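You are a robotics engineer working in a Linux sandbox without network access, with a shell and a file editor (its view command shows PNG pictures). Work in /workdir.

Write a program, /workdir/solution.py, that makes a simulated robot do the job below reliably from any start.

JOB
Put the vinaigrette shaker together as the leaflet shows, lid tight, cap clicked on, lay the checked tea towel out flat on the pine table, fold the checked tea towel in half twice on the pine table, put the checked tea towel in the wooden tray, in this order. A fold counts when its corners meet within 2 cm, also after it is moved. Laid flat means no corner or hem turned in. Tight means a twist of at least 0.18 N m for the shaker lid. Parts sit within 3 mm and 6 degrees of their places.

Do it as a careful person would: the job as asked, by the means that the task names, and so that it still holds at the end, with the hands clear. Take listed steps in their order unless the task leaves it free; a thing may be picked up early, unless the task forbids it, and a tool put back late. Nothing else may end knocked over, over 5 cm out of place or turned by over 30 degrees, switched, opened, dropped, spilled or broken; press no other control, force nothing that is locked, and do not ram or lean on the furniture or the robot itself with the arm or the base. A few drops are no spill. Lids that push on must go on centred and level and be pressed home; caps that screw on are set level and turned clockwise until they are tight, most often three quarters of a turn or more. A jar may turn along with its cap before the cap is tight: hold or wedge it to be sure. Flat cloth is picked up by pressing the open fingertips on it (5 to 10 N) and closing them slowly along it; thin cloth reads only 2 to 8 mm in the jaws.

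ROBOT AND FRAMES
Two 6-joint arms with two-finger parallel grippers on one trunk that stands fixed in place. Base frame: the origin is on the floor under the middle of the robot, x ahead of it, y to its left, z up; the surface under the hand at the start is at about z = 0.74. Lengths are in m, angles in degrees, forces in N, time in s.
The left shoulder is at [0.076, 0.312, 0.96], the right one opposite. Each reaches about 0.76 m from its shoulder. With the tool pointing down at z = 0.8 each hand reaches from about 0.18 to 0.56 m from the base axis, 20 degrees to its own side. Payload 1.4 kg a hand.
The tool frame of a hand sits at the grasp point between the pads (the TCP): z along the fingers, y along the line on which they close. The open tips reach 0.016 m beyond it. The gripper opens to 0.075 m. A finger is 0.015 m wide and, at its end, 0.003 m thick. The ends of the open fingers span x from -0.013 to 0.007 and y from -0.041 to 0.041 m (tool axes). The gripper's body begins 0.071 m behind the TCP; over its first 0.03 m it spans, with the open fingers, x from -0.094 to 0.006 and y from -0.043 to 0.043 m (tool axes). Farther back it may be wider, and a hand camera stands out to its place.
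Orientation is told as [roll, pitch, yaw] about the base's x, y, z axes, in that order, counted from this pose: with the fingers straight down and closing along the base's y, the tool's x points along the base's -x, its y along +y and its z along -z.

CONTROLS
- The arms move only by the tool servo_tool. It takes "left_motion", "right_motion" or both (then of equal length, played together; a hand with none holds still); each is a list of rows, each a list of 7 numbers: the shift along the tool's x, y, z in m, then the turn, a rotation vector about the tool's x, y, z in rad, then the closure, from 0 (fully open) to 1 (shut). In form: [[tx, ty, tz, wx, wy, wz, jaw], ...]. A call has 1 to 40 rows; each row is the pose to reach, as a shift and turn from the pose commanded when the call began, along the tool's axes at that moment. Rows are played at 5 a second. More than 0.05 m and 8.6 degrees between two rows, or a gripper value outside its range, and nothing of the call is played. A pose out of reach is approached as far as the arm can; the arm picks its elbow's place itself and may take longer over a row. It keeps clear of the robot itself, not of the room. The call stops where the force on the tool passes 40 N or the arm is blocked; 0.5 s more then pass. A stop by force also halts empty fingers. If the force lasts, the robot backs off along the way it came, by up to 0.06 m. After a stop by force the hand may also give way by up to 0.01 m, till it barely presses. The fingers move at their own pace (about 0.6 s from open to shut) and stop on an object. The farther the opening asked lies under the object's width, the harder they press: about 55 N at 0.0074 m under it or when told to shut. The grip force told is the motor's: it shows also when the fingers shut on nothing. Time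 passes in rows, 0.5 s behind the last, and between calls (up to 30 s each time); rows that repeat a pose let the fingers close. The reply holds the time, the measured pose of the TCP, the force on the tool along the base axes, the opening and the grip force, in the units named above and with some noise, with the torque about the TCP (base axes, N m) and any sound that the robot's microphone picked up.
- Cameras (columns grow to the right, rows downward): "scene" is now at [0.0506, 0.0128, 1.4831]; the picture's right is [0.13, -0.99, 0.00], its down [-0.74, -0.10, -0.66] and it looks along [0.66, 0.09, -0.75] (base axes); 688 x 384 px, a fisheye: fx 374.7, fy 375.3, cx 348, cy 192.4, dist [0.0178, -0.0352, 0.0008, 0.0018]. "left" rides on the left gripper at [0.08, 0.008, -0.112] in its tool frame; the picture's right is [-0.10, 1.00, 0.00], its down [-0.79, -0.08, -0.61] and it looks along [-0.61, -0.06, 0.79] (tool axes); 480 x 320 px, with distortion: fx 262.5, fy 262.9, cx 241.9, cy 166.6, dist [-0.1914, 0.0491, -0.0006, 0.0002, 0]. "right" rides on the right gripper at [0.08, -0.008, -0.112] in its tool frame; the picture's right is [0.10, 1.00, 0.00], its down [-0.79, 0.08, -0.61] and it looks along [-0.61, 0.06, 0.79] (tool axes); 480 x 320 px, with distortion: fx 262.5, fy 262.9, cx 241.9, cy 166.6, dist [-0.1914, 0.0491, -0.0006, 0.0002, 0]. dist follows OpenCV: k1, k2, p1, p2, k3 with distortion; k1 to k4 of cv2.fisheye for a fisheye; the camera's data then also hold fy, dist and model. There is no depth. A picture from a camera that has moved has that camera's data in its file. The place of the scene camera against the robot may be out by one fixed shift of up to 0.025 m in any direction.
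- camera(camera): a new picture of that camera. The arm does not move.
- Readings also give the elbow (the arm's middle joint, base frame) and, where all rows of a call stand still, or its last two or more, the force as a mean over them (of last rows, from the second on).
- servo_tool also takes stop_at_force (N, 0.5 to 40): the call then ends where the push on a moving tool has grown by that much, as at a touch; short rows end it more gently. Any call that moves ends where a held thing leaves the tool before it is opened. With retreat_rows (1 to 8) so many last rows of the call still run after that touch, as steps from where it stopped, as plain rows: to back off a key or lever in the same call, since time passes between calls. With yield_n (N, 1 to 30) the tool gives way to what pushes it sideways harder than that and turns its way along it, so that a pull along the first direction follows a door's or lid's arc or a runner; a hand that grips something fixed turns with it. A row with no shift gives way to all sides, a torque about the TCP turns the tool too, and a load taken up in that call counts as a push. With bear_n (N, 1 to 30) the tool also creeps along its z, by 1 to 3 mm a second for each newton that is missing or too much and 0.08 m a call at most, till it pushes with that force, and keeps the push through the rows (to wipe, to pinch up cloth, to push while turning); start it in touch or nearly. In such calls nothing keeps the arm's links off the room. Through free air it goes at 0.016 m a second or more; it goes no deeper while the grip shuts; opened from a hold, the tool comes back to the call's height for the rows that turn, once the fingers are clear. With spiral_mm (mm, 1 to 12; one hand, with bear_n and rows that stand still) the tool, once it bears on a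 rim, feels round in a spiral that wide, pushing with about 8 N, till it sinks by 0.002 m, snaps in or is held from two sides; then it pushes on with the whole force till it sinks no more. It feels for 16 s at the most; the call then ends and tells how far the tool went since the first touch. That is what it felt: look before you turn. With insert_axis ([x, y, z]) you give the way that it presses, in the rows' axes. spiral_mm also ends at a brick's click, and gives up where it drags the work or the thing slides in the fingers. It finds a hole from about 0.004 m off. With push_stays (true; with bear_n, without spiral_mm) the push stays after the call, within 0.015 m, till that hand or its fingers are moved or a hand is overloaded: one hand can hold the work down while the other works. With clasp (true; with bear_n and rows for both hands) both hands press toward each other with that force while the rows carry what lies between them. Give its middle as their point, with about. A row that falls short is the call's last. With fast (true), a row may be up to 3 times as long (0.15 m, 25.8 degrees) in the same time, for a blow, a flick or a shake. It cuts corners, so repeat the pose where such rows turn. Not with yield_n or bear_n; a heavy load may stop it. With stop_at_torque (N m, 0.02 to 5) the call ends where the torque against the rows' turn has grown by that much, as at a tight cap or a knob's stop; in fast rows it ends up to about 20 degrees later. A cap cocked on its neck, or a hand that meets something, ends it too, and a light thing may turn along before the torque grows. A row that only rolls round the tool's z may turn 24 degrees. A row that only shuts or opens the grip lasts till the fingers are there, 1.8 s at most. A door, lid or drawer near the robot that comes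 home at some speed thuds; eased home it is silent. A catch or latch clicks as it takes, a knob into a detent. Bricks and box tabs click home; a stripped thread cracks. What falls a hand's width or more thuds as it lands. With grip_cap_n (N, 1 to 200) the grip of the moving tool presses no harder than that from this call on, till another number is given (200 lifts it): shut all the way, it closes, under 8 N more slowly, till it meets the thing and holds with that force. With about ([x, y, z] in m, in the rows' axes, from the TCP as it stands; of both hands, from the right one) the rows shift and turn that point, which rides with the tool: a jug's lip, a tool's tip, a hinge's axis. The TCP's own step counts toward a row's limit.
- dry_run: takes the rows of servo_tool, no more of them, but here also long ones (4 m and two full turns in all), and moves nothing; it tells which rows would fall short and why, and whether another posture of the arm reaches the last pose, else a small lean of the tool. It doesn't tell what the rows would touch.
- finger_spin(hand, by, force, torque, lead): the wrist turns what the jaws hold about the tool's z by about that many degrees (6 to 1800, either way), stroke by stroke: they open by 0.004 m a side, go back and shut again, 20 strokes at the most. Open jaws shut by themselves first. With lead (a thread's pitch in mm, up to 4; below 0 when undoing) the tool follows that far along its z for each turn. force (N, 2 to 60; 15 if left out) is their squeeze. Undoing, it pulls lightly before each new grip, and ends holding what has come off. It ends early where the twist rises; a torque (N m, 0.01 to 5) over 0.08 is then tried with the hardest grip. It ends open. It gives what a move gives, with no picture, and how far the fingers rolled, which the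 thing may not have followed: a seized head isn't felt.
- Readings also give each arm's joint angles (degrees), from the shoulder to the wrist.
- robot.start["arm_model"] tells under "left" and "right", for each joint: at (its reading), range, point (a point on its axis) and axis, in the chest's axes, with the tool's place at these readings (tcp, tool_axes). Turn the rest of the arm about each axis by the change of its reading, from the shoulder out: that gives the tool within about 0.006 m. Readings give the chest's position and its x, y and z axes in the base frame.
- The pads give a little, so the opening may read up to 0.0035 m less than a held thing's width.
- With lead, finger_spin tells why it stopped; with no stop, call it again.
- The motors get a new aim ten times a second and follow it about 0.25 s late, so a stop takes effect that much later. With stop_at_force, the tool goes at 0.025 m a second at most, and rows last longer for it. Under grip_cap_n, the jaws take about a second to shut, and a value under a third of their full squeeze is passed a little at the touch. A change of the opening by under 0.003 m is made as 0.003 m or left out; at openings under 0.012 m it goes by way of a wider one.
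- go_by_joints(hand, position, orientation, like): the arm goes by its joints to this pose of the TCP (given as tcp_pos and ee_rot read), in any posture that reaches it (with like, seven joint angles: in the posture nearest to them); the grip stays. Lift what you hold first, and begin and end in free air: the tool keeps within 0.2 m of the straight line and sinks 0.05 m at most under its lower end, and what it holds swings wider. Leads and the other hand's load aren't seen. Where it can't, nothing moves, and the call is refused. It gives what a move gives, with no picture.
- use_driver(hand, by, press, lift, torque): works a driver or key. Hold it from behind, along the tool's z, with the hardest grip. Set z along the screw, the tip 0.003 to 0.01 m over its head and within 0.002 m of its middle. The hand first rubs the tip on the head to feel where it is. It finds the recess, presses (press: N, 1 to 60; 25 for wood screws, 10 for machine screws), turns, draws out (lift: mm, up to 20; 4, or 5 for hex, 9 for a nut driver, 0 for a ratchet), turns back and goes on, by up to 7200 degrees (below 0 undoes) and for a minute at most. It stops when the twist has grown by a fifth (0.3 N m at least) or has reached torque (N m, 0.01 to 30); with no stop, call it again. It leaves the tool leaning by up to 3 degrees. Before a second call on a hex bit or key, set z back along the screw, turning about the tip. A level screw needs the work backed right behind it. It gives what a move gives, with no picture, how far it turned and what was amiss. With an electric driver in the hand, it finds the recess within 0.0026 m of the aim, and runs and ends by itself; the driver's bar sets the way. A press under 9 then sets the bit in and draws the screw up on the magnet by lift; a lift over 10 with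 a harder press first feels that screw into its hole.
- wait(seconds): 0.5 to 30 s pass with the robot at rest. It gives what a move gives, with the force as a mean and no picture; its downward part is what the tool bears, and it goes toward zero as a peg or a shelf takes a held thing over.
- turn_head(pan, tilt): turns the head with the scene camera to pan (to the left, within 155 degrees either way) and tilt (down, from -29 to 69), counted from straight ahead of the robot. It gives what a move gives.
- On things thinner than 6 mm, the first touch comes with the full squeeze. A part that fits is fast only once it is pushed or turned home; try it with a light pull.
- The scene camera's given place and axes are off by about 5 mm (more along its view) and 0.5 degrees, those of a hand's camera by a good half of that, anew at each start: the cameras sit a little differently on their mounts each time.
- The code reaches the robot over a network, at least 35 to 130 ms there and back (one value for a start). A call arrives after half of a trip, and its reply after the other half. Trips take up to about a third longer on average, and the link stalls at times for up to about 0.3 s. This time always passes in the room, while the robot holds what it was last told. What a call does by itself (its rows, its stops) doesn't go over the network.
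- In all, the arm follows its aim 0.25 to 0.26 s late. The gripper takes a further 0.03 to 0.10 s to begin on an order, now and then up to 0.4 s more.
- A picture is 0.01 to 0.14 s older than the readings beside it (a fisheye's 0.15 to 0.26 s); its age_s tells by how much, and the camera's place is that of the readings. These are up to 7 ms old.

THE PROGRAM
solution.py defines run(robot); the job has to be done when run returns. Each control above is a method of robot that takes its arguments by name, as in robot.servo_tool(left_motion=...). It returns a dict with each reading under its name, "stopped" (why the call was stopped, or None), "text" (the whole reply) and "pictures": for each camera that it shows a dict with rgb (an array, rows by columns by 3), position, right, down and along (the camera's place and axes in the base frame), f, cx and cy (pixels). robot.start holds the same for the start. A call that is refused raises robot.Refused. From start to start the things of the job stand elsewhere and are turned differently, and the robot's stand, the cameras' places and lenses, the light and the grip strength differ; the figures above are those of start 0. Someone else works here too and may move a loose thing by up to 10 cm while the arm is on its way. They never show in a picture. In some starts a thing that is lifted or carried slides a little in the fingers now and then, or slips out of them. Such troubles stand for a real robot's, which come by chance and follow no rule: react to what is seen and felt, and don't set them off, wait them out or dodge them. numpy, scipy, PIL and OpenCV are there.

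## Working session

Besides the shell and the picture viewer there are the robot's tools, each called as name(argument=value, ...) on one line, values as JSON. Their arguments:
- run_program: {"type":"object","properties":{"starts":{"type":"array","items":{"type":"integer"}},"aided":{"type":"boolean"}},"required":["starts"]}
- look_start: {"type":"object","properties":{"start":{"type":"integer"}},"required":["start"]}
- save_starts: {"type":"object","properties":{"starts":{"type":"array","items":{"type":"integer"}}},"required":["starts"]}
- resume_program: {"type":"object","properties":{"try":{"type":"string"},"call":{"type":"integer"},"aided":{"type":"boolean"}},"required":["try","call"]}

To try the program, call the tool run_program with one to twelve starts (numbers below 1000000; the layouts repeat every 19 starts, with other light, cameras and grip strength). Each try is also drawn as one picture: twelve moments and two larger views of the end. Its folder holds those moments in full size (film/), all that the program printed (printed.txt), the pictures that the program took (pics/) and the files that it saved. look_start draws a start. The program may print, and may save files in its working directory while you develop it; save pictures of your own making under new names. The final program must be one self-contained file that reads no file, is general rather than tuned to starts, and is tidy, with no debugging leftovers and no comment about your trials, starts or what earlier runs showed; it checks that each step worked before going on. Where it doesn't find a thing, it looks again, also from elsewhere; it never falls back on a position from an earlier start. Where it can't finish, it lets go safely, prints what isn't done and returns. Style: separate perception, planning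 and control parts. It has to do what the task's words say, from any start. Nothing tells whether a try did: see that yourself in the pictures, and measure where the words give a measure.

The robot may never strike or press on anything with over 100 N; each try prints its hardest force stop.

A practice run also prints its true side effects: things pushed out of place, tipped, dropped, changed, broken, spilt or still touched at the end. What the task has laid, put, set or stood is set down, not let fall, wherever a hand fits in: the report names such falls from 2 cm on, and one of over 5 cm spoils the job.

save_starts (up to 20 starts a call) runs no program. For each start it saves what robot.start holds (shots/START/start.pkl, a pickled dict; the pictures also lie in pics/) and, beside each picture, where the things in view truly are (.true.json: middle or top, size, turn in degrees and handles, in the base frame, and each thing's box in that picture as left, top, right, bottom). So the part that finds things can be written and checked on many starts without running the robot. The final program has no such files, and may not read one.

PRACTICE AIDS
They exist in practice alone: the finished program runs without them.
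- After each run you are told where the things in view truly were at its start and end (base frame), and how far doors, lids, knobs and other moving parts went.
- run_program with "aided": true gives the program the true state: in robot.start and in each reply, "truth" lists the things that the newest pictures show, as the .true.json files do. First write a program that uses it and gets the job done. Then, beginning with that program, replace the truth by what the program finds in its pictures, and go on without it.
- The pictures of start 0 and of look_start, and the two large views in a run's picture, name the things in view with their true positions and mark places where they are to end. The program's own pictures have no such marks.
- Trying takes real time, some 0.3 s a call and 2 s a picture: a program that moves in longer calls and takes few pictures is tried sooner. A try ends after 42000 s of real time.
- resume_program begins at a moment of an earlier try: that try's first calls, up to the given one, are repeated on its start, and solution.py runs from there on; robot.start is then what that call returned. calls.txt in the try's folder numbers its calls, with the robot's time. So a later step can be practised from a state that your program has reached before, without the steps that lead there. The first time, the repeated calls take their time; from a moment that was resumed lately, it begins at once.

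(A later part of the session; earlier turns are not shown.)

```bash
cd /workdir/dev; cat src/26_cloth.py; cat ed.py
```

```text
CLOTH = Grid((0.15, 0.72), (-0.76, 0.5), 0.002)
CLOTH_LEVEL = TABLE + 0.002
CHECK, MARGINS = 0.04, vec(0.0145, 0.0255)
OPEN, HALVED, QUARTERED = (0.361, 0.5), (0.363, 0.249), (0.183, 0.253)


@dataclass
class Corner:
    """A corner of the cloth's outline: its tip, its bisector and the angle between its sides.

    It is `sound` if it lies flat and the stripes run along its sides, so that it is one of the towel's own.
    """
    tip: np.ndarray
    inward: np.ndarray
    angle: float = 180
    sound: bool = False


def contour_of(mask, grid):
    """The outline of a mask, anticlockwise, with a point every millimetre."""
    contours, _ = cv2.findContours(mask.astype(np.uint8), cv2.RETR_EXTERNAL, cv2.CHAIN_APPROX_NONE)
    if not contours or cv2.contourArea(max(contours, key=len)) * grid.cell ** 2 < 4e-4:
        return np.zeros((0, 2))
    points = ndimage.gaussian_filter1d(grid.place(max(contours, key=len)[:, 0, ::-1]), 1.2, axis=0, mode="wrap")
    points = np.vstack([points, points[:1]])
    marks = np.r_[0, np.cumsum(norm(np.diff(points, axis=0)))]
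    points = np.array([np.interp(np.arange(0, marks[-1], 0.001), marks, column) for column in points.T]).T
    return points if cross2(points, np.roll(points, -1, 0)).sum() > 0 else points[::-1]


def line_through(points):
    """A point on the line that fits the points best, and its direction from first to last."""
    way = np.linalg.svd(points - points.mean(0), full_matrices=False)[2][0]
    return points.mean(0), way * np.sign(way @ (points[-1] - points[0]))


def corners_of(contour, reach=35, bluntest=130):
    """The jutting corners of a contour, judged by `reach` millimetres of each side."""
    if len(contour) < 3 * reach:
        return []
    back, ahead = (unit(np.roll(contour, shift, 0) - contour) for shift in (reach, -reach))
    angles = np.degrees(np.arctan2(cross2(ahead, back), (ahead * back).sum(1))) % 360
    corners = []
    for index in np.flatnonzero((angles == ndimage.minimum_filter1d(angles, reach + 1, mode="wrap")) & (angles < bluntest)):
        (a, u), (b, v) = (line_through(contour.take(index + way * np.arange(6, reach + 1), 0, mode="wrap"))
                          for way in (1, -1))
        tip = a + u * cross2(b - a, v) / max(cross2(u, v), 1e-6)
        if norm(tip - contour[index]) > 0.008:
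            tip, u, v = contour[index], ahead[index], back[index]
        corners.append(Corner(vec(tip, TABLE), vec(unit(u + v), 0), angle_between(u, v)))
    return corners


def checks_in(red, mask, grid):
    """The middles of the red squares in which the towel's stripes cross."""
    red = ndimage.gaussian_filter(red, 0.0028 / grid.cell)
    peaks = np.argwhere((red == ndimage.maximum_filter(red, round(0.016 / grid.cell) | 1)) & mask & (red > 0.2))
    peaks = peaks[((peaks > 0) & (peaks < np.array(red.shape) - 1)).all(1)]
    if not len(peaks):
        return np.zeros((0, 2))
    peaks = peaks[red[tuple(peaks.T)] > 0.62 * np.percentile(red[tuple(peaks.T)], 80)]
    middle = red[tuple(peaks.T)]
    sides = np.array([[red[tuple((peaks + way * step).T)] for step in np.eye(2, dtype=int)] for way in (-1, 1)])
    return grid.place(peaks + ((sides[1] - sides[0]) / np.maximum(4 * middle - 2 * sides.sum(0), 1e-6)).T)


class Weave:
    """A run of checks that belong to one unbroken piece of the cloth, grown from one of them.

    `weft` holds their places on the cloth itself and `points` those on the table.
    """

    def __init__(self, checks, seed, yaw, slack=0.007):
        self.weft, self.points = np.zeros((0, 2)), np.zeros((0, 2))
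        if not len(checks):
            return
        tree, self.axes = cKDTree(checks), np.array([heading(yaw)[:2], heading(yaw + 90)[:2]])
        taken = {(0, 0): tree.query(seed[:2])[1]}
        while len(taken) > len(self.points):
            self.weft, self.points = CHECK * np.array(list(taken)), checks[list(taken.values())]
            for cell in sorted({(i + a, j + b) for i, j in taken for a, b in ((1, 0), (-1, 0), (0, 1), (0, -1))} - set(taken)):
                miss, index = tree.query(self.place(CHECK * vec(cell)))
                if miss < slack and index not in taken.values():
                    taken[cell] = index

    def _near(self, spot):
        """The affine map from the cloth to the table that holds about a spot on the cloth."""
        offsets = self.weft - spot
        weights = 1 / (1 + (norm(offsets) / 0.05) ** 4)
        design = np.c_[offsets, np.ones(len(offsets))]
        stiff = np.diag([1, 1, 0]) * 2e-4 * weights.max()
        return np.linalg.solve(design.T * weights @ design + stiff,
                               design.T * weights @ self.points + stiff[:, :2] @ self.axes)

    def place(self, spot):
        """Where a spot of the cloth lies on the table."""
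        return self._near(spot)[2]

    def spot(self, place):
        """Which spot of the cloth lies at a place on the table."""
        spot = self.weft[np.argmin(norm(self.points - place[:2]))]
        for _ in range(2):
            local = self._near(spot)
            spot = spot + np.linalg.solve(local[:2].T, place[:2] - local[2])
        return spot


class Cloth:
    """The towel as one view shows it, taken to lie on the table."""

    def __init__(self, view, layout, grid=CLOTH):
        colours = Colours(view)
        self.grid, self.eye, self.mask = grid, view.pose.p, layout.towel(view, grid)
        self.contour = contour_of(self.mask, grid)
        self.checks = checks_in(view.from_above(colours.red, grid, CLOTH_LEVEL), self.mask, grid)
        shown = view.from_above((~colours.dark).astype(np.float32), grid) > 0.9
        shown[[0, -1]] = shown[:, [0, -1]] = False
        self.shown = grown(shown, -round(0.006 / grid.cell))
        self.corners = [replace(corner, sound=self._sound(corner)) for corner in corners_of(self.contour) if self.shows(corner.tip[None])[0]]

    def _sound(self, corner):
        near, yaw = self.checks[norm(self.checks - (corner.tip + corner.inward * 0.045)[:2]) < 0.065], bearing(corner.inward) + 45
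        return (abs(corner.angle - 92) < 25 and len(Weave(near, corner.tip + corner.inward * 0.035, yaw).points) > 3
                and abs(weave_yaw(near, yaw) - yaw) < 14)

    def run_to(self, corner):
        """The unbroken run of checks that ends at a corner."""
        return Weave(self.checks, corner.tip + corner.inward * 0.035, bearing(corner.inward) + 45)

    def shows(self, points):
        """Which of the points are in the picture and not behind a gripper."""
        return ndimage.map_coordinates(self.shown, self.grid.cells(points).T, order=0)

    def raised(self, point, z):
        """Where that which shows at a point of the table is if it has this height."""
        return point + (self.eye - point) * (z - point[2]) / (self.eye[2] - point[2])

    def corner_near(self, guess, within):
        """The corner that is most like an expected one, or None."""
        return best((norm(corner.tip - guess.tip) + angle_between(corner.inward, guess.inward) / 3000, corner)
                    for corner in self.corners
                    if norm(corner.tip - guess.tip) < within and angle_between(corner.inward, guess.inward) < 60)

    def edge_offset(self, start, along, outward, span, within=0.02):
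        """How far the outline lies outward of an expected edge, over a span of its length; or None."""
        offsets = self.contour - start[:2]
        course = unit(np.roll(self.contour, -5, 0) - np.roll(self.contour, 5, 0))
        on_edge = (abs(offsets @ along[:2] - np.mean(span)) < np.ptp(span) / 2) & (abs(offsets @ outward[:2]) < within)
        on_edge &= (cross2(outward, course) > 0.85) & self.shows(self.contour)
        return np.median(offsets[on_edge] @ outward[:2]) if on_edge.sum() > 8 else None

    def tip_toward(self, way, near=None, within=1.0):
        """The part of the outline that juts out farthest this way, or None."""
        points = self.contour if near is None else self.contour[norm(self.contour - near[:2]) < within]
        if not len(points):
            return None
        tip = vec(points[np.argmax(points @ way[:2])], TABLE)
        cells = self.grid.points(TABLE)[self.mask]
        return Corner(tip, unit(cells[norm(cells - tip) < 0.035].mean(0) - tip))

    def corner_toward(self, way, near=None, within=1.0):
        """The corner that points this way; failing that the outline's blunt tip; or None."""
        tip = self.tip_toward(way, near, within)
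        return tip and (self.corner_near(Corner(tip.tip, -way), 0.03) or tip)

    def step(self, near, yaw, within=0.06):
        """The outermost corners of layers whose hems run from about a point at the bearing `yaw` and to the left of that."""
        tips = [self.tip_toward(heading(yaw + way), near, within) for way in (-114, -156)]
        if None in tips:
            raise Trouble("the towel is not where it was")
        return np.array([tip.tip for tip in tips])

    def own_corner(self, outermost, yaw, phase):
        """The corner of the top one of such layers, from its checks."""
        weaves = [Weave(self.checks, seed, weave_yaw(self.checks, yaw), 0.009) for seed in self.checks]
        weave = best((-len(weave.points), weave) for weave in weaves if len(weave.points) > 1)
        if weave is None:
            raise Trouble("the towel's checks do not show")
        spot = np.min([weave.spot(tip) for tip in outermost], axis=0) + 0.012
        return vec(weave.place(spot + wrap(phase - spot, CHECK)), TABLE)

    def tuck(self, held, balls):
        """How far the free end of the towel, laid down by two `held` corners, is turned in, as far as the arms' `balls` let it show."""
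        middle, hull = self.checks.mean(0), ConvexHull(self.contour).equations
        weave = Weave(self.checks, middle, weave_yaw(self.checks, bearing(middle - np.mean(held, 0)[:2])))
        rays = unit(np.insert(self.contour, 2, TABLE, axis=1) - self.eye)
        usable = (norm(np.cross(np.array(balls) - self.eye, rays[:, None, None])) > Chain.RADII + 0.008).all((1, 2))
        usable &= (self.contour @ hull[:, :2].T + hull[:, 2]).max(1) > -0.005
        start = np.mean([weave.spot(point) for point in held], 0)
        along, aside = np.array([weave.spot(point) for point in self.contour[usable][::3]]).reshape(-1, 2).T
        end = along > max(along.max(initial=0) - 0.1, start[0] + 0.2)
        if not end.any():
            return math.inf
        hem = max(np.percentile(along[end], 85) - 0.0045, start[0] + 0.29)
        hem += ((MARGINS - hem) % CHECK).min()
        return np.minimum(hem - along, 0.241 - abs(aside - CHECK * round(start[1] / CHECK)))[end].max()

    def top(self):
        """The largest run of checks, which is that of the layer on top."""
        weaves, seeds = [Weave(self.checks[:0], None, 0)], self.checks
        while len(seeds) > 3 and len(weaves) < 9:
            seed = seeds[np.argmin(norm(seeds - seeds.mean(0)))]
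            weaves.append(Weave(self.checks, seed, weave_yaw(self.checks[norm(self.checks - seed) < 0.065], 0), 0.005))
            seeds = seeds[cKDTree(weaves[-1].points).query(seeds)[0] > 0]
        return max(weaves, key=lambda weave: len(weave.points))


def weave_yaw(checks, about):
    """The bearing of the stripes that run nearest to the bearing `about`."""
    pairs = cKDTree(checks).query_pairs(1.15 * CHECK, output_type="ndarray")
    steps = (checks[pairs[:, 1]] - checks[pairs[:, 0]]) @ (1, 1j)
    return about + wrap(np.angle((steps ** 4).sum(), deg=True) / 4 - about, 90)


class Sheet:
    """Cloth that lies as a rectangle, open or folded, measured on the weave of its top layer."""

    def __init__(self, cloth, yaw):
        if len(cloth.checks) < 9:
            raise Trouble("the towel's checks do not show")
        self.cloth, self.yaw = cloth, weave_yaw(cloth.checks, yaw)
        self.weave = Weave(cloth.checks, cloth.checks.mean(0), self.yaw)
        rim = np.array([self.weave.spot(point) for point in cloth.contour[::3]])
        low, high = np.percentile(rim, (4, 96), axis=0)
        shares = (2 * rim - low - high) / (high - low)
        low, high = np.array([[np.median(rim[side * shares[:, axis] >= abs(shares).max(1), axis]) for axis in (0, 1)]
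                              for side in (-1, 1)])
        self.middle, self.size = (low + high) / 2, high - low
        self.rim, self.phase = rim - self.middle, low % CHECK

    def at(self, along, across):
        """Where the spot lies that is so far from the middle, along the stripes of `yaw` and to their left."""
        return vec(self.weave.place(self.middle + (along, across)), TABLE)

    def half(self, axis):
        """Half of the sheet's true length along one of its axes."""
        end = np.eye(2)[axis] * self.size / 2
        return norm(self.at(*end) - self.at(*-end)) / 2

    def corner(self, along, across):
        """The corner that lies to these sides, 1 or -1, of the middle."""
        return Corner(self.at(*self.size / 2 * (along, across)), -heading(self.yaw + bearing((along, across))), 90, True)

    def sides(self):
        """How long the shorter of the two sides along each axis is."""
        tips = np.array([[self.corner(along, across).tip for across in (-1, 1)] for along in (-1, 1)])
        return vec(*(norm(np.diff(tips, axis=axis)).min() for axis in (0, 1)))

    def extents(self):
        """The outline's size along both axes, once at each end. Layers that are shifted or askew change it."""
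        extents = np.zeros((2, 2))
        for end, axis in np.ndindex(2, 2):
            inside = self.size[1 - axis] / 2 + (2 * end - 1) * self.rim[:, 1 - axis]
            edges = self.rim[(inside > 0.015) & (inside < 0.06), axis]
            extents[end, axis] = np.median(edges[edges >= edges.mean()]) - np.median(edges[edges <= edges.mean()])
        return extents

    def imbalance(self, cloth, ridge):
        """How much more of a hem lies to the left of a ridge than to its right, by the checks beside it in a close view."""
        inside, aside = rotation(-UP * self.yaw)[:2, :2] @ (cloth.checks - ridge[:2]).T
        phases = np.exp(2j * np.pi * (aside + self.middle[1]) / CHECK)
        left, right = (phases[(abs(side * aside - 0.057) < 0.023) & (abs(inside) < 0.03)].sum() for side in (1, -1))
        return np.angle(left * right) / (2 * np.pi) * CHECK if left and right else 0.0

    def raggedness(self):
        """How far the outline falls short of the rectangle at most, at a side or at a corner."""
        corners = np.array(list(itertools.product((-0.5, 0.5), repeat=2))) * self.size
        return max(-(abs(self.rim) - self.size / 2).max(1).min(), cKDTree(self.rim).query(corners)[0].max())

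    def seen_again(self, spot, cloth):
        """Where a spot, counted from the middle, lies in a closer view of the cloth; None if that view differs."""
        if len(cloth.checks) < 4:
            return None
        misses, matches = cKDTree(cloth.checks).query(self.weave.points)
        anchor = np.argmin(norm(self.weave.points - self.at(*spot)[:2]) + 2 * misses)
        weave = Weave(cloth.checks, cloth.checks[matches[anchor]], self.yaw)
        if len(weave.points) < 4 or misses[anchor] > 0.024:
            return None
        return vec(weave.place(self.middle + spot - self.weave.weft[anchor]), TABLE)


def find_mouth(view, guess, yaw):
    """Where a ruck opens in a hem that runs at the bearing `yaw`, seen from outside the hem; None if it does not open."""
    along, across = heading(yaw), heading(yaw + 90)
    places, depths, colours = np.arange(-0.034, 0.034, 0.001), np.arange(-0.02, 0.03, 0.0005), Colours(view)
    pixels = view.project(guess + places[:, None, None] * along + depths[:, None] * across)
    edge = depths[np.argmax((sample(colours.cloth, pixels) > 0.45) | (sample(colours.red, pixels) > 0.25), axis=1)]
    hem = np.linspace(np.median(edge[:5]), np.median(edge[-5:]), len(edge))
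    depth = ndimage.median_filter(edge - hem, 3)
    notch = np.maximum(depth - depth.max() + 0.0025, 0)
    trace("mouth", mm(depth)[::2], mm(hem.mean()), mm(np.average(places, weights=notch))); keep("mouth", guess, yaw)  #DBG
    return guess + along * np.average(places, weights=notch) + across * np.average(hem, weights=notch) if depth.max() > 0.003 else None


def patch(point, reach=0.1):
    return Grid((point[0] - reach, point[0] + reach), (point[1] - reach, point[1] + reach), 0.001)
def sub(f,a,b,n=1):
    f='/workdir/dev/src/'+f if '/' not in f else f
    s=open(f).read(); assert s.count(a)==n,(f,a,s.count(a)); open(f,'w').write(s.replace(a,b))
def cut(f,a,b,new):
    """replace from start of a up to (not including) b; b=None: to the end"""
    f='/workdir/dev/src/'+f if '/' not in f else f
    s=open(f).read(); assert s.count(a)==1,(f,a,s.count(a)); i=s.index(a); j=len(s) if b is None else s.index(b,i+len(a)); open(f,'w').write(s[:i]+new+s[j:])
```

```bash
cd /workdir/dev; cat src/62_folds.py
```

```text
class FirstFold(ClothHandler):
    """Halves the towel by lifting it along its middle, so that both halves hang, and laying it down again."""

    WAY, PULL, GAP, SKEW = 84, 2.5, 0.043, 0.0025

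    def take_middle(self, sheet, arm):
        """Pinches the middle of a long hem, and again if that leaves one half of it longer.

        The crease is given a slight skew, which makes up for the inner layer's creeping out in the second fold.
        """
        aside = middle = -self.SKEW * (arm is self.rig.right)
        for leeway in (0.007, 0.008, 0.012):
            inwards, sags = self.press_ridges(sheet, {arm: Ridge(vec(-arm.side * sheet.size[0] / 2, aside), 90 - 90 * arm.side)}, self.GAP)
            pressing = {arm: arm.target.raised(-0.004)}
            self.pinch(inwards, sags)
            imbalance = sheet.imbalance(self.glance(arm, fingertips(arm)), fingertips(arm)) + 2 * middle
            trace("balance", arm.name, mm(imbalance), arm.opening, level=0)  #DBG
            if abs(imbalance) < leeway and arm.opening < 0.006:
                return
            self.press(pressing, 7)
            self.smooth_out({arm: arm.target}, self.GAP)
            aside += 0.3 * imbalance
        raise Trouble("the towel is not to be taken at its middle")

    def lift(self, height):
        starts = {arm: station_of(arm) for arm in self.rig.arms}
        across = unit(at_height(starts[self.rig.left].point - starts[self.rig.right].point, 0))
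        for level, pace in ((0.03, 0.008), (height, 0.02)):
            self.carry({arm: [replace(start, point=at_height(start.point, TABLE + level + self.grips[arm].sag))]
                        for arm, start in starts.items()}, pace, hold=0, push={arm: across * arm.side * self.PULL for arm in starts})

    def lay(self, span, drop):
        """Lays both hanging halves out toward the board. The fingers point back at them, which makes up for the bend that the layers go through."""
        low, high = lane(self.layout)
        crease, along = vec(0.42, min(low + 0.39, high - 0.06, 0.06), TABLE), heading(self.WAY)
        stations = laying(drop, 0.09, 0.015)
        outward = {arm: heading(self.WAY + 90 * arm.side) for arm in self.rig.arms}
        ways = {arm: [self.grips[arm].station(crease + way * span / 2 + along * ahead + UP * height, bearing(-way), -along * 40)
                      for ahead, height in stations] for arm, way in outward.items()}
        push = {arm: way * self.PULL for arm, way in outward.items()}
        self.carry({arm: way[:1] for arm, way in ways.items()}, 0.02, hold=5, push=push)
        spy("hanging")  #DBG
        self.carry({arm: way[1:] for arm, way in ways.items()}, 0.012, push=push)
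        spy("down"); trace("lay1", fold_truth(0, True))  #DBG

    def leave_crease(self):
        """Lets go of the crease and wipes it over."""
        arms = self.rig.arms
        self.rig.relax(*arms)
        self.grips.clear()
        self.work_jaws({arm: arm.target for arm in arms}, 0.02, rows=4)
        self.carry({arm: [replace(station_of(arm), point=station_of(arm).point + heading(self.WAY) * 0.05)] for arm in arms}, 0.012)
        self.release(*arms, gap=0.02)
        park(self.rig)

    def fold(self, sheet):
        """Folds the flat sheet and returns the halved one."""
        for arm in self.rig.arms:
            self.take_middle(sheet, arm)
        span, drop = norm((fingertips(self.rig.left) - fingertips(self.rig.right))[:2]), sheet.half(1) - 0.022
        self.lift(drop + 0.045)
        self.lay(span, drop)
        self.leave_crease()
        return self.checked(0, HALVED, "the corners of the first fold do not meet")


class SecondFold(ClothHandler):
    """Halves the towel again: hangs it by its near end, lays the far end down and brings the held end over it.

    A pinch from above would shift the two loose layers against each other, so the right hand takes them by their faces.
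    """

    RUCK, BITE, FLAP, NEAREST = 0.115, 0.01, 0.02, 0.24
    GATHERS, SCOOP_GAP = (0.02, 0.016, 0.016), 0.034
    PINCH_GAP, PINCHED, PINCH_INSET = 0.04, 0.044, 0.014
    TRAY_ROOM, PULL = 0.15, 2
    TILT, RISE, DRAG, SETTLING = 0.013, 0.018, 0.007, vec(0.002, 0.001)

    def __init__(self, rig, layout, parts, phase=None):
        super().__init__(rig, layout, parts, phase)
        self.spots, self.tilt = {}, self.TILT

    def raise_ruck(self, sheet, gather):
        """Gathers a ruck across the sheet, near its end and clear of the tray. Returns the place of its mouth, if it opens."""
        (left, right), along = self.rig.arms, self.RUCK - sheet.size[0] / 2
        self.press_ridges(sheet, {right: Ridge(vec(along, -sheet.size[1] / 2), 90, 0.025, 13, 6),
                                  left: Ridge(vec(along, sheet.size[1] / 2), -90, 0.016, 10)}, 0.074)
        corner = sheet.corner(-1, -1).tip
        shift = vec(np.clip(0.23 - corner[0], 0.006, 0.03), max(lane(self.layout)[0] + 0.13 - corner[1], 0), 0)
        self.work_jaws({arm: arm.target.shifted(shift) for arm in self.rig.arms}, 0.074 - gather, rows=4 + round(norm(shift) / 0.008))
        guess = at_height(fingertips(right) - heading(sheet.yaw + 90) * 0.025, TABLE)
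        self.rig.straight({right: right.pose.raised(0.008)}, pace=0.006, hold=0)
        self.rig.straight({right: right.target.shifted(UP * 0.028 - heading(sheet.yaw + 90) * 0.02)}, pace=0.012, hold=3, gap=WIDEST)
        return find_mouth(self.rig.look(right), guess, sheet.yaw)

    def flap(self, yaw):
        """How far the corner that the right hand has reached under stands out from its fingertips: along the hems and across."""
        tips = fingertips(self.rig.right)
        cloth = self.glance(self.rig.right, tips)
        corner = cloth.tip_toward(heading(yaw + 205), tips, 0.1)
        if corner is None:
            raise Trouble("the towel is not where it was")
        trace("flap", mm(cloth.raised(corner.tip, tips[2] - 0.004) - tips), near_truth(tips, 0.1))  #DBG
        return rotation(-UP * yaw)[:2] @ (tips - cloth.raised(corner.tip, tips[2] - 0.004))

    def reach_under(self, mouth, yaw):
        """Slides a fingertip over the table into the ruck, aslant so that it does not dig in. Returns how high the table read."""
        right, along, across = self.rig.right, heading(yaw), heading(yaw + 90)
        start = scooping(mouth + along * 0.006 - across * 0.012, yaw, self.SCOOP_GAP)
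        self.rig.straight({right: start.shifted(UP * 0.03 - across * 0.01)}, hold=0)
        sag = self.press_on({right: start}, self.SCOOP_GAP, 4.5, 0.003)[right]
        astray = (right.pose.p - start.p) @ along
        trace("landed", mm(right.pose.p - start.p), right.force)  #DBG
        spy("mouth", right)  #DBG
        way = heading(yaw + 118 + np.clip(astray / 0.0003, -12, 18))
        for step, push in ((0, 0.8 * way - 2 * UP), (0.027, 1.5 * (way - UP))):
            self.rig.straight({right: right.pose.shifted(way * step / (way @ across))}, pace=0.005, least=2, push={right: push},
                              free=False, stop_at_force=15)
            trace("skim", mm(right.pose.p - start.p), right.force)  #DBG
        spy("in", right)  #DBG
        return sag

    def run_to_corners(self, mouth, sag, yaw):
        """Runs the finger along under the hems to their corners, and shuts the hand."""
        right, along, across = self.rig.right, heading(yaw), heading(yaw + 90)
        places = [mouth + across * inside - along * back + UP * (sag + height)
                  for inside, back, height in ((0.021, 0.016, 0.002), (0.023, self.RUCK - 0.045, 0.005))]
        self.rig.straight({right: scooping(places[0], yaw, self.SCOOP_GAP)}, pace=0.005, hold=0, free=False)
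        self.rig.straight({right: scooping(places[1], yaw, 0.018)}, pace=0.005, gap=0.018, hold=3)
        for _ in range(3):
            if (rest := min(self.flap(yaw)[0] - self.FLAP, right.target.p[0] - self.NEAREST)) < 0.005:
                break
            self.rig.straight({right: right.target.shifted((0.1 * across - along) * min(rest, 0.025))}, pace=0.005, hold=3)
        self.work_jaws({right: right.target.shifted(-right.target.R[:, 1] * 0.004)}, 0, rows=4)
        self.grips[right] = Grip(station_of(right), yaw, sag)

    def holds_both(self, yaw):
        """Lifts the corners a little, and tells whether no layer stays behind on the table."""
        right, pose = self.rig.right, self.rig.right.target
        self.rig.straight({right: pose.shifted(rotation(UP * yaw) @ vec(0.015, 0.01, 0.04))}, pace=0.01, hold=3)
        behind = self.flap(yaw)[1]
        trace("both?", mm(behind), right.opening, mm(np.sort(C()[:, 2] - TABLE)), level=0)  #DBG
        self.rig.straight({right: pose}, pace=0.01)
        return behind < 0.028

    def slip_out(self, yaw):
        right = self.rig.right
        self.grips.pop(right, None)
        self.work_jaws({right: right.target.raised(0.003)}, 0.014, rows=3)
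        self.rig.straight({right: right.target.shifted(heading(yaw - 90) * 0.04 + UP * 0.009)}, pace=0.006, hold=0)

    def pinch_crease(self, corner, yaw, deeper=0.0):
        """Takes the near end of the first crease with the left hand; after a miss, farther in. Returns by how much."""
        left = self.rig.left
        inside = heading(yaw) * (self.PINCHED - self.PINCH_GAP / 2 + deeper) - heading(yaw + 90) * self.PINCH_INSET
        pose = plan_ridge(left, corner + inside, yaw - 90, self.room, self.PINCH_GAP, 10, 22)
        if pose is None:
            raise Trouble("the towel's edge is out of reach")
        self.rig.straight({left: overhead(left, pose, pose.p[2] + 0.065)}, hold=3, gap=WIDEST)
        seen = self.glance(left, corner).corner_toward(heading(yaw + 135), corner, 0.06)
        if seen is None:
            raise Trouble("the towel is not where it was")
        sags = self.press_on({left: pose.shifted(seen.tip - corner)}, self.PINCH_GAP, 10)
        self.level([left], self.PINCH_GAP)
        try:
            self.pinch({left: yaw}, sags)
        except Dropped:
            if deeper > 0.01 or self.rig.right.opening < self.EMPTY:
                raise
            del self.grips[left]
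            self.rig.straight({left: left.target.raised(0.025)}, pace=0.012, hold=0)
            return self.pinch_crease(seen.tip, yaw, deeper + 0.006)
        return deeper

    def sweep(self, corner, yaw, way, pace, hold=3):
        """Takes the held edge along a way of (distance from a corner, height, slope at which the cloth leaves it).

        While the cloth hangs, the left hand is higher by the `tilt`, which sets the slant of the crease.
        If the edge turns out too taut, that hand keeps closer from then on.
        """
        (left, right), along, across = self.rig.arms, heading(yaw), heading(yaw + 90)
        ways = {left: [], right: []}
        for (ahead, height, slope), arm in itertools.product(way, ways):
            inward = rotation(across * slope) @ along
            point = corner + along * ahead + UP * height + inward * self.spots[arm][0] + across * self.spots[arm][1]
            station = self.grips[arm].station(point + UP * self.tilt * slope / 90 * (arm is left), yaw)
            ways[arm].append(station.toward(Station(station.point, yaw - 90, heading(yaw + 85) * 70), slope / 90 * (arm is right)))
        self.carry(ways, pace, hold=hold, push={arm: across * arm.side * self.PULL for arm in ways})
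        tension = (right.force - left.force) @ across / 2
        self.spots[left] -= vec(0, np.clip(0.005 * (tension - self.PULL - 1), 0, 0.015))
        trace("tension", round(tension, 1), mm(self.spots[left]), mm((fingertips(left) - fingertips(right)) @ across))  #DBG

    def lay_lower_half(self, rise):
        """Hangs the towel and lays its far end out. Returns the corner of its loose hems and the bearing of these."""
        low, high = lane(self.layout)
        place = vec(0.31, min(low + self.TRAY_ROOM + 0.03, high - 0.27), TABLE)
        for _ in range(3):
            self.sweep(place, 0, [(-0.04, 0.385, 90)], 0.025, hold=5)
            spy("hanging"); trace("hangs", *uv(0))  #DBG
            self.sweep(place, 0, laying_half(rise), 0.016)
            cloth = self.survey()
            ends = [cloth.corner_toward(heading(way)) for way in (135, -135)]
            trace("lower", [(e.sound, round(e.angle), mm(e.tip - place), near_truth(e.tip)) for e in ends if e])  #DBG
            if all(end and end.sound for end in ends) and abs(norm(ends[0].tip - ends[1].tip) - USUAL_TOWEL[1] / 2) < 0.02:
                return ends[1].tip, bearing(ends[0].tip - ends[1].tip) - 90
        raise Untidy("the towel's far end does not lie down flat")

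    def lay_upper_half(self, corner, yaw, rise):
        """Lays the held end on the other. Returns the two lower corners, and how far the held ones are from where they should be."""
        right, axes, way = self.rig.right, rotation(UP * yaw), folding_over(rise, self.SETTLING[0] - self.DRAG)
        for leeway in (0.004, 0.008, math.inf):
            self.sweep(corner, yaw, way, 0.012)
            held = fingertips(right) - axes @ vec(self.spots[right], 0)
            lower = self.glance(right, held).step(held, yaw)
            miss = ((held - lower.mean(0)) @ axes)[:2] - self.SETTLING
            trace("over", terse(mm((rise, self.tilt)), mm(miss), mm((lower[1] - lower[0]) @ axes)[:2], "drag", mm((lower.mean(0) - corner) @ axes)[:2]), fold_truth(yaw), level=0); keep("over", held, yaw)  #DBG
            if abs(miss[0]) < leeway:
                break
            corner, way = corner - axes[:, 0] * np.clip(miss[0], -0.018, 0.018), way[-2:]
        return lower, miss

    def double_over(self, corner, yaw):
        """Folds the held towel, and again with the crease elsewhere if the corners miss. Returns the lower ones and their hems' bearing."""
        rise, self.tilt = self.RISE, self.TILT
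        for leeway in (0.011, 0.013, 0.016, math.inf):
            self.sweep(corner, yaw, [(0, 0.06, 25), (0.04, 0.16, 90), (0.04, 0.27, 90)], 0.02, hold=0)
            corner, yaw = self.lay_lower_half(rise)
            lower, miss = self.lay_upper_half(corner, yaw, rise)
            if norm(rotation(UP * yaw) @ vec(miss, 0) + lower.mean(0) - lower).max() < leeway:
                break
            rise, self.tilt = rise + np.clip(0.7 * miss[0], -0.012, 0.016), self.tilt + np.clip(0.6 * miss[1], -0.008, 0.008)
        return lower, yaw

    def leave_end(self, yaw):
        """The left hand opens toward the edge, so that its ridge unfolds, and the right one slips out sideways."""
        left, right = self.rig.arms
        self.rig.relax(left, right)
        self.grips.clear()
        self.slip_out(yaw)
        self.work_jaws({left: left.target.shifted(-heading(yaw) * self.PINCH_GAP / 2)}, self.PINCH_GAP, rows=6)
        self.release(left, right, gap=self.PINCH_GAP)
        park(self.rig)

    def take_corners(self, sheet, mouth):
        """Takes the two near corners with the right hand, by way of a ruck's mouth. Tells whether it has both."""
        left, right = self.rig.arms
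        self.run_to_corners(mouth, self.reach_under(mouth, sheet.yaw), sheet.yaw)
        self.rig.relax(left)
        self.rig.straight({left: left.target.raised(0.04)}, pace=0.012, hold=0)
        if right.opening > self.EMPTY:
            self.spots = {right: (self.flap(sheet.yaw)[0], self.BITE), left: vec(self.PINCHED, 2 * sheet.half(1) - self.PINCH_INSET)}
            if self.holds_both(sheet.yaw):
                return True
        self.slip_out(sheet.yaw)
        return False

    def take_end(self, sheet):
        """Takes the near end with both hands. Returns the place of its loose corners and the bearing of their hems."""
        left = self.rig.left
        for gather in self.GATHERS:
            mouth, axes = self.raise_ruck(sheet, gather), rotation(UP * sheet.yaw)
            if mouth is not None and self.take_corners(sheet, mouth):
                corner = at_height(fingertips(left), TABLE) + axes @ vec(0.015 - self.RUCK, 0.016, 0)
                self.spots[left][0] += self.pinch_crease(corner, sheet.yaw)
                mark(f"held{ncall()}", self); keep("spots", list(self.spots.values()), sheet.yaw)  #DBG
                return at_height(fingertips(left), TABLE) - axes @ vec(self.PINCH_GAP / 2, self.spots[left][1], 0), sheet.yaw
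            trace("TROUBLE not both", mouth is None, level=0)  #DBG
            self.rig.relax(left)
            self.release(*self.rig.arms, gap=WIDEST)
            park(self.rig)
            sheet = self.checked(0, HALVED, "the first fold has come apart")
        raise Untidy("the towel's corners are not to be taken together")

    def fold(self, sheet):
        """Folds the halved sheet and returns the quartered one, with its axis running from the corners to the new crease."""
        lower, yaw = self.double_over(*self.take_end(sheet))
        self.leave_end(yaw)
        sheet = self.checked(yaw, QUARTERED, "the second fold is askew")
        self.check_corners(sheet, "the corners of the second fold do not meet", lower)
        return sheet
```

```bash
cd /workdir/dev; cat a11.py; timeout 200 python3 a11.py 141 | cut -c1-900; timeout 200 python3 a11.py 140 | cut -c1-900
```

```text
import re,glob,sys,numpy as np
norm=np.linalg.norm
rows=[]; g=0
def cs(l): return np.array([float(x) for x in re.findall(r'-?\d+',l.split(' ',2)[2])[:12]]).reshape(4,3)/1000
for d in sorted(f for p in sys.argv[1:] for f in glob.glob(f'/workdir/runs/{p}_*')):
    out=[]
    for l in open(d+'/trace.txt'):
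        w=l.split()
        if len(w)<3: continue
        if w[1]=='pass': kind=w[3][0]; g+=1; out.append(' '+kind+('A' if w[2]=='1' else 'B')); k=0
        elif w[1]=='shown': kind='1'; g+=1; out.append(' S'); k=0
        elif w[1]=='laid': out.append(f'<{float(w[4])*100:.0f}>')
        elif w[1]=='patted': out.append('p')
        elif w[1]=='flat': out.append('FLAT')
        elif w[1]=='landed' and 'tuck' in w:
            v=[float(x) for x in w[w.index('tuck')+1:]]; rows.append([g,k,kind=='1']+v); k+=1; out.append(f'{v[0]:.0f},')
    print(d[-3:],''.join(out))
R=np.array(rows); np.save('/tmp/manner.npy',R)
for side in (-1,1):
    S=R[R[:,4]==side]; ok=S[:,3]<(5 if side<0 else 14); t=np.clip(S[:,3],0,60); print('side',side,len(S),ok.mean().round(2))
    for j,name in enumerate('lower flare lean pull pace run'.split(),5):
        if j<S.shape[1]: print('  ',name,*[f'{v}: {ok[S[:,j]==v].mean():.2f} {t[S[:,j]==v].mean():.0f} ({(S[:,j]==v).sum()}) |' for v in np.unique(S[:,j])])
    print('   k',*[f'{v}: {ok[S[:,1]==v].mean():.2f} |' for v in np.unique(S[:,1])])
    prev=np.r_[False,ok[:-1]]; m=S[:,1]>0; print('   after ok',ok[m&prev].mean(),(m&prev).sum(),'after bad',ok[m&~prev].mean())
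231 <15> S<39> S0,<97>pp<99>FLAT<26> S1000,93,64,93,<44> S2,<96><97>pp<99>FLAT
234 <16> S10,23,30,10,<81> S1,<97><98>pp<99>FLAT<26> S<39> S S36,7,<98>
236 <16> S90,86,86,86,<76> S1000,1000,1000,1000,<30> S42,1000,36,76,<57> S4,<86> aA25,26,26,<95> bB4,<84> S S S<27>
239 <16> S<47> S3,<97><98>pp<98>FLAT
241 <16> S S S<40> S S S<43> S S S<40> S S S<41> S S9,<94> bA23,25,26,<91> bB23,47,1000,44,<79> aA20,21,21,<98>pp<99>p
243 <17> S<32> S S72,72,73,<80> bA46,46,46,<84> bB1,<88> aA21,32,4,<96><96>pp<98>FLAT<26> S<45>
247 <16> S21,2,<88> aA3,<99><99>pp<98>FLAT<26> S<19> S<14><22>
249 <17> S3,<76> bB54,1000,13,119,<54> S2,<72> S2,<85> bA27,27,26,
251 <17> S1,<98>pp<99><99>pp<100>FLAT<54> S<44> S1000,3,<83> aA4,<98>pp<99>FLAT
256 <17> S0,<96>pp<98>FLAT
265 <16> S S68,69,44,<77> bB1,<91> aA28,3,<99><99>pp<98>FLAT
267 <17> S S53,1000,53,<78> S<36> S S75,59,65,<76> S1,<93><96>pp<98>FLAT
side -1 46 0.35
   lower 0.0: 0.12 46 (16) | 0.02: 0.61 18 (23) | 0.025: 0.00 46 (7) |
   flare 0.0: 0.00 46 (7) | 0.05: 0.41 29 (39) |
   lean -35.0: 0.00 51 (7) | 0.0: 0.50 25 (32) | 30.0: 0.00 46 (7) |
   pull -25.0: 0.38 29 (37) | 25.0: 0.22 42 (9) |
   pace 3.0: 0.12 46 (16) | 5.0: 0.47 24 (30) |
   run 0.012: 0.00 51 (7) | 0.045: 0.41 28 (39) |
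   k 0.0: 0.61 | 1.0: 0.22 | 2.0: 0.00 | 3.0: 0.00 |
   after ok nan 0 after bad 0.08695652173913043
side 1 37 0.16
   lower 0.0: 0.16 34 (25) | 0.025: 0.17 36 (12) |
   flare 0.0: 0.16 34 (25) | 0.05: 0.17 36 (12) |
   lean 0.0: 0.17 36 (12) | 30.0: 0.16 34 (25) |
   pull 0.0: 0.19 33 (27) | 25.0: 0.10 37 (10) |
   pace 3.0: 0.16 34 (37) |
   run 0.028: 0.10 37 (10) | 0.045: 0.19 33 (27) |
   k 0.0: 0.20 | 1.0: 0.17 | 2.0: 0.10 |
   after ok nan 0 after bad 0.13636363636363635
230 <16> S<47> S1,0,-1,1,1,1,0,<95> aA6,4,6,<96>pp<98>FLAT<26> S<17> S<18> S<54> S S5,<93>pp<96>FLAT<49> S<29> S<42> S<43>
232 <17> S2,2,2,2,1,1000,2,<98>pp<99>FLAT<26> S<34> S S47,64,58,50,63,<78> bA28,28,42,28,28,<84> bB30,40,35,35,40,<94> bA14,<96>pp<98>pp<98> S31,40,
233 <16> S11,2,3,20,3,19,12,13,14,3,<94><99>pp<99>pp<97> aA12,10,13,<97><98><97>pp<98>pp<99> bB13,14,1000,9,10,<90> aA7,<91> S S S<27> S3,<75> S<33> S3,<96>pp<98>FLAT
235 <16> S2,1,2,1,2,3,3,<92> aA<34> S S91,80,97,94,72,58,97,97,<73> S2,<96>pp<98>FLAT<26> S<16> S<25> S<42> S2,<92> aA4,<94>pp<97>FLAT
237 <17> S2,20,30,2,1,2,2,<94> aA4,4,4,<91> aB2,<97>pp<99>FLAT<26> S<16> S<24> S S S<36> S S S<41> S S S<34> S27,27,26,25,21,<64> S6,5,5,6,5,<95>
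238 <16> S2,1,3,2,2,3,32,2,<92> aA4,5,4,<98>pp<98>FLAT
240 <16> S<54> S42,32,90,2,12,32,12,28,39,38,2,<80> aA12,10,10,<97>pp<99>FLAT<25> S S28,3,<92> aB1000,1000,1000,1000,7,<92> aA3,<91> aB5,8,1000,8,0,<95><95><95>pp<96>FLAT
242 <16> S27,26,17,14,32,14,33,15,14,14,9,11,<95>pp<99>pp<99> aA30,6,6,<98><99><99>pp<99>FLAT<26><15> S<58> S<52> S<50><50><50> S<54> S S S<45> S S S2,<86>
244 <17> S<38> S S2,2,3,<98>pp<98>FLAT
245 <18> S1,2,1,0,1,2,2,<97>pp<99>FLAT<27> S<49> aB2,<97>pp<98>FLAT
246 <16> S0,25,25,1,25,25,26,26,25,10,0,<88> aA<18> S S S<37> S3,<92> aB7,8,3,<91> aA4,2,1,<98>pp<99>FLAT<26> S<27> S S43,71,33,35,52,<73> bA46,80,43,36,38,<74>
248 <17> S1,1,1,0,0,1,1,<92> aA16,14,14,<98>pp<98>FLAT<26> S<29><15><15> S<46> S-1,<94>pp<95>FLAT<26> S<36> S32,29,31,29,27,<93>pp<94>
side -1 143 0.46
   lower 0.0: 0.41 16 (63) | 0.025: 0.50 13 (80) |
   flare -35.0: 0.44 15 (52) | 0.0: 0.54 16 (35) | 30.0: 0.43 12 (56) |
   lean -25.0: 0.60 12 (42) | 0.0: 0.36 18 (45) | 25.0: 0.45 13 (56) |
   pull 0.5: 0.43 16 (49) | 3.0: 0.41 15 (46) | 6.0: 0.54 12 (48) |
   pace 0.012: 0.41 16 (51) | 0.028: 0.34 19 (41) | 0.045: 0.61 9 (51) |
   run 0.0: 0.39 16 (89) | 0.05: 0.57 12 (54) |
   k 0.0: 0.59 | 1.0: 0.35 | 2.0: 0.42 | 3.0: 0.50 | 4.0: 0.50 | 5.0: 0.55 | 6.0: 0.55 | 7.0: 0.20 | 8.0: 0.00 | 9.0: 0.25 | 10.0: 0.67 | 11.0: 0.00 |
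   after ok 0.8222222222222222 45 after bad 0.17391304347826086
side 1 62 0.45
   lower 0.0: 0.47 27 (36) | 0.025: 0.42 25 (26) |
   flare -35.0: 0.39 31 (28) | 0.0: 0.33 29 (15) | 30.0: 0.63 17 (19) |
   lean -25.0: 0.33 30 (15) | 0.0: 0.56 18 (16) | 25.0: 0.45 29 (31) |
   pull 0.5: 0.50 27 (16) | 3.0: 0.39 27 (23) | 6.0: 0.48 25 (23) |
   pace 0.012: 0.27 31 (15) | 0.028: 0.43 24 (23) | 0.045: 0.58 25 (24) |
   run 0.0: 0.45 23 (33) | 0.05: 0.45 30 (29) |
   k 0.0: 0.55 | 1.0: 0.60 | 2.0: 0.57 | 3.0: 0.00 | 4.0: 0.00 | 5.0: 0.00 | 6.0: 0.00 | 7.0: 0.00 |
   after ok 1.0 15 after bad 0.07407407407407407/workdir/dev/a11.py:24: RuntimeWarning: Mean of empty slice.
  prev=np.r_[False,ok[:-1]]; m=S[:,1]>0; print('   after ok',ok[m&prev].mean(),(m&prev).sum(),'after bad',ok[m&~prev].mean())
numpy/_core/_methods.py:144: RuntimeWarning: invalid value encountered in scalar divide
  ret = ret.dtype.type(ret / rcount)
```

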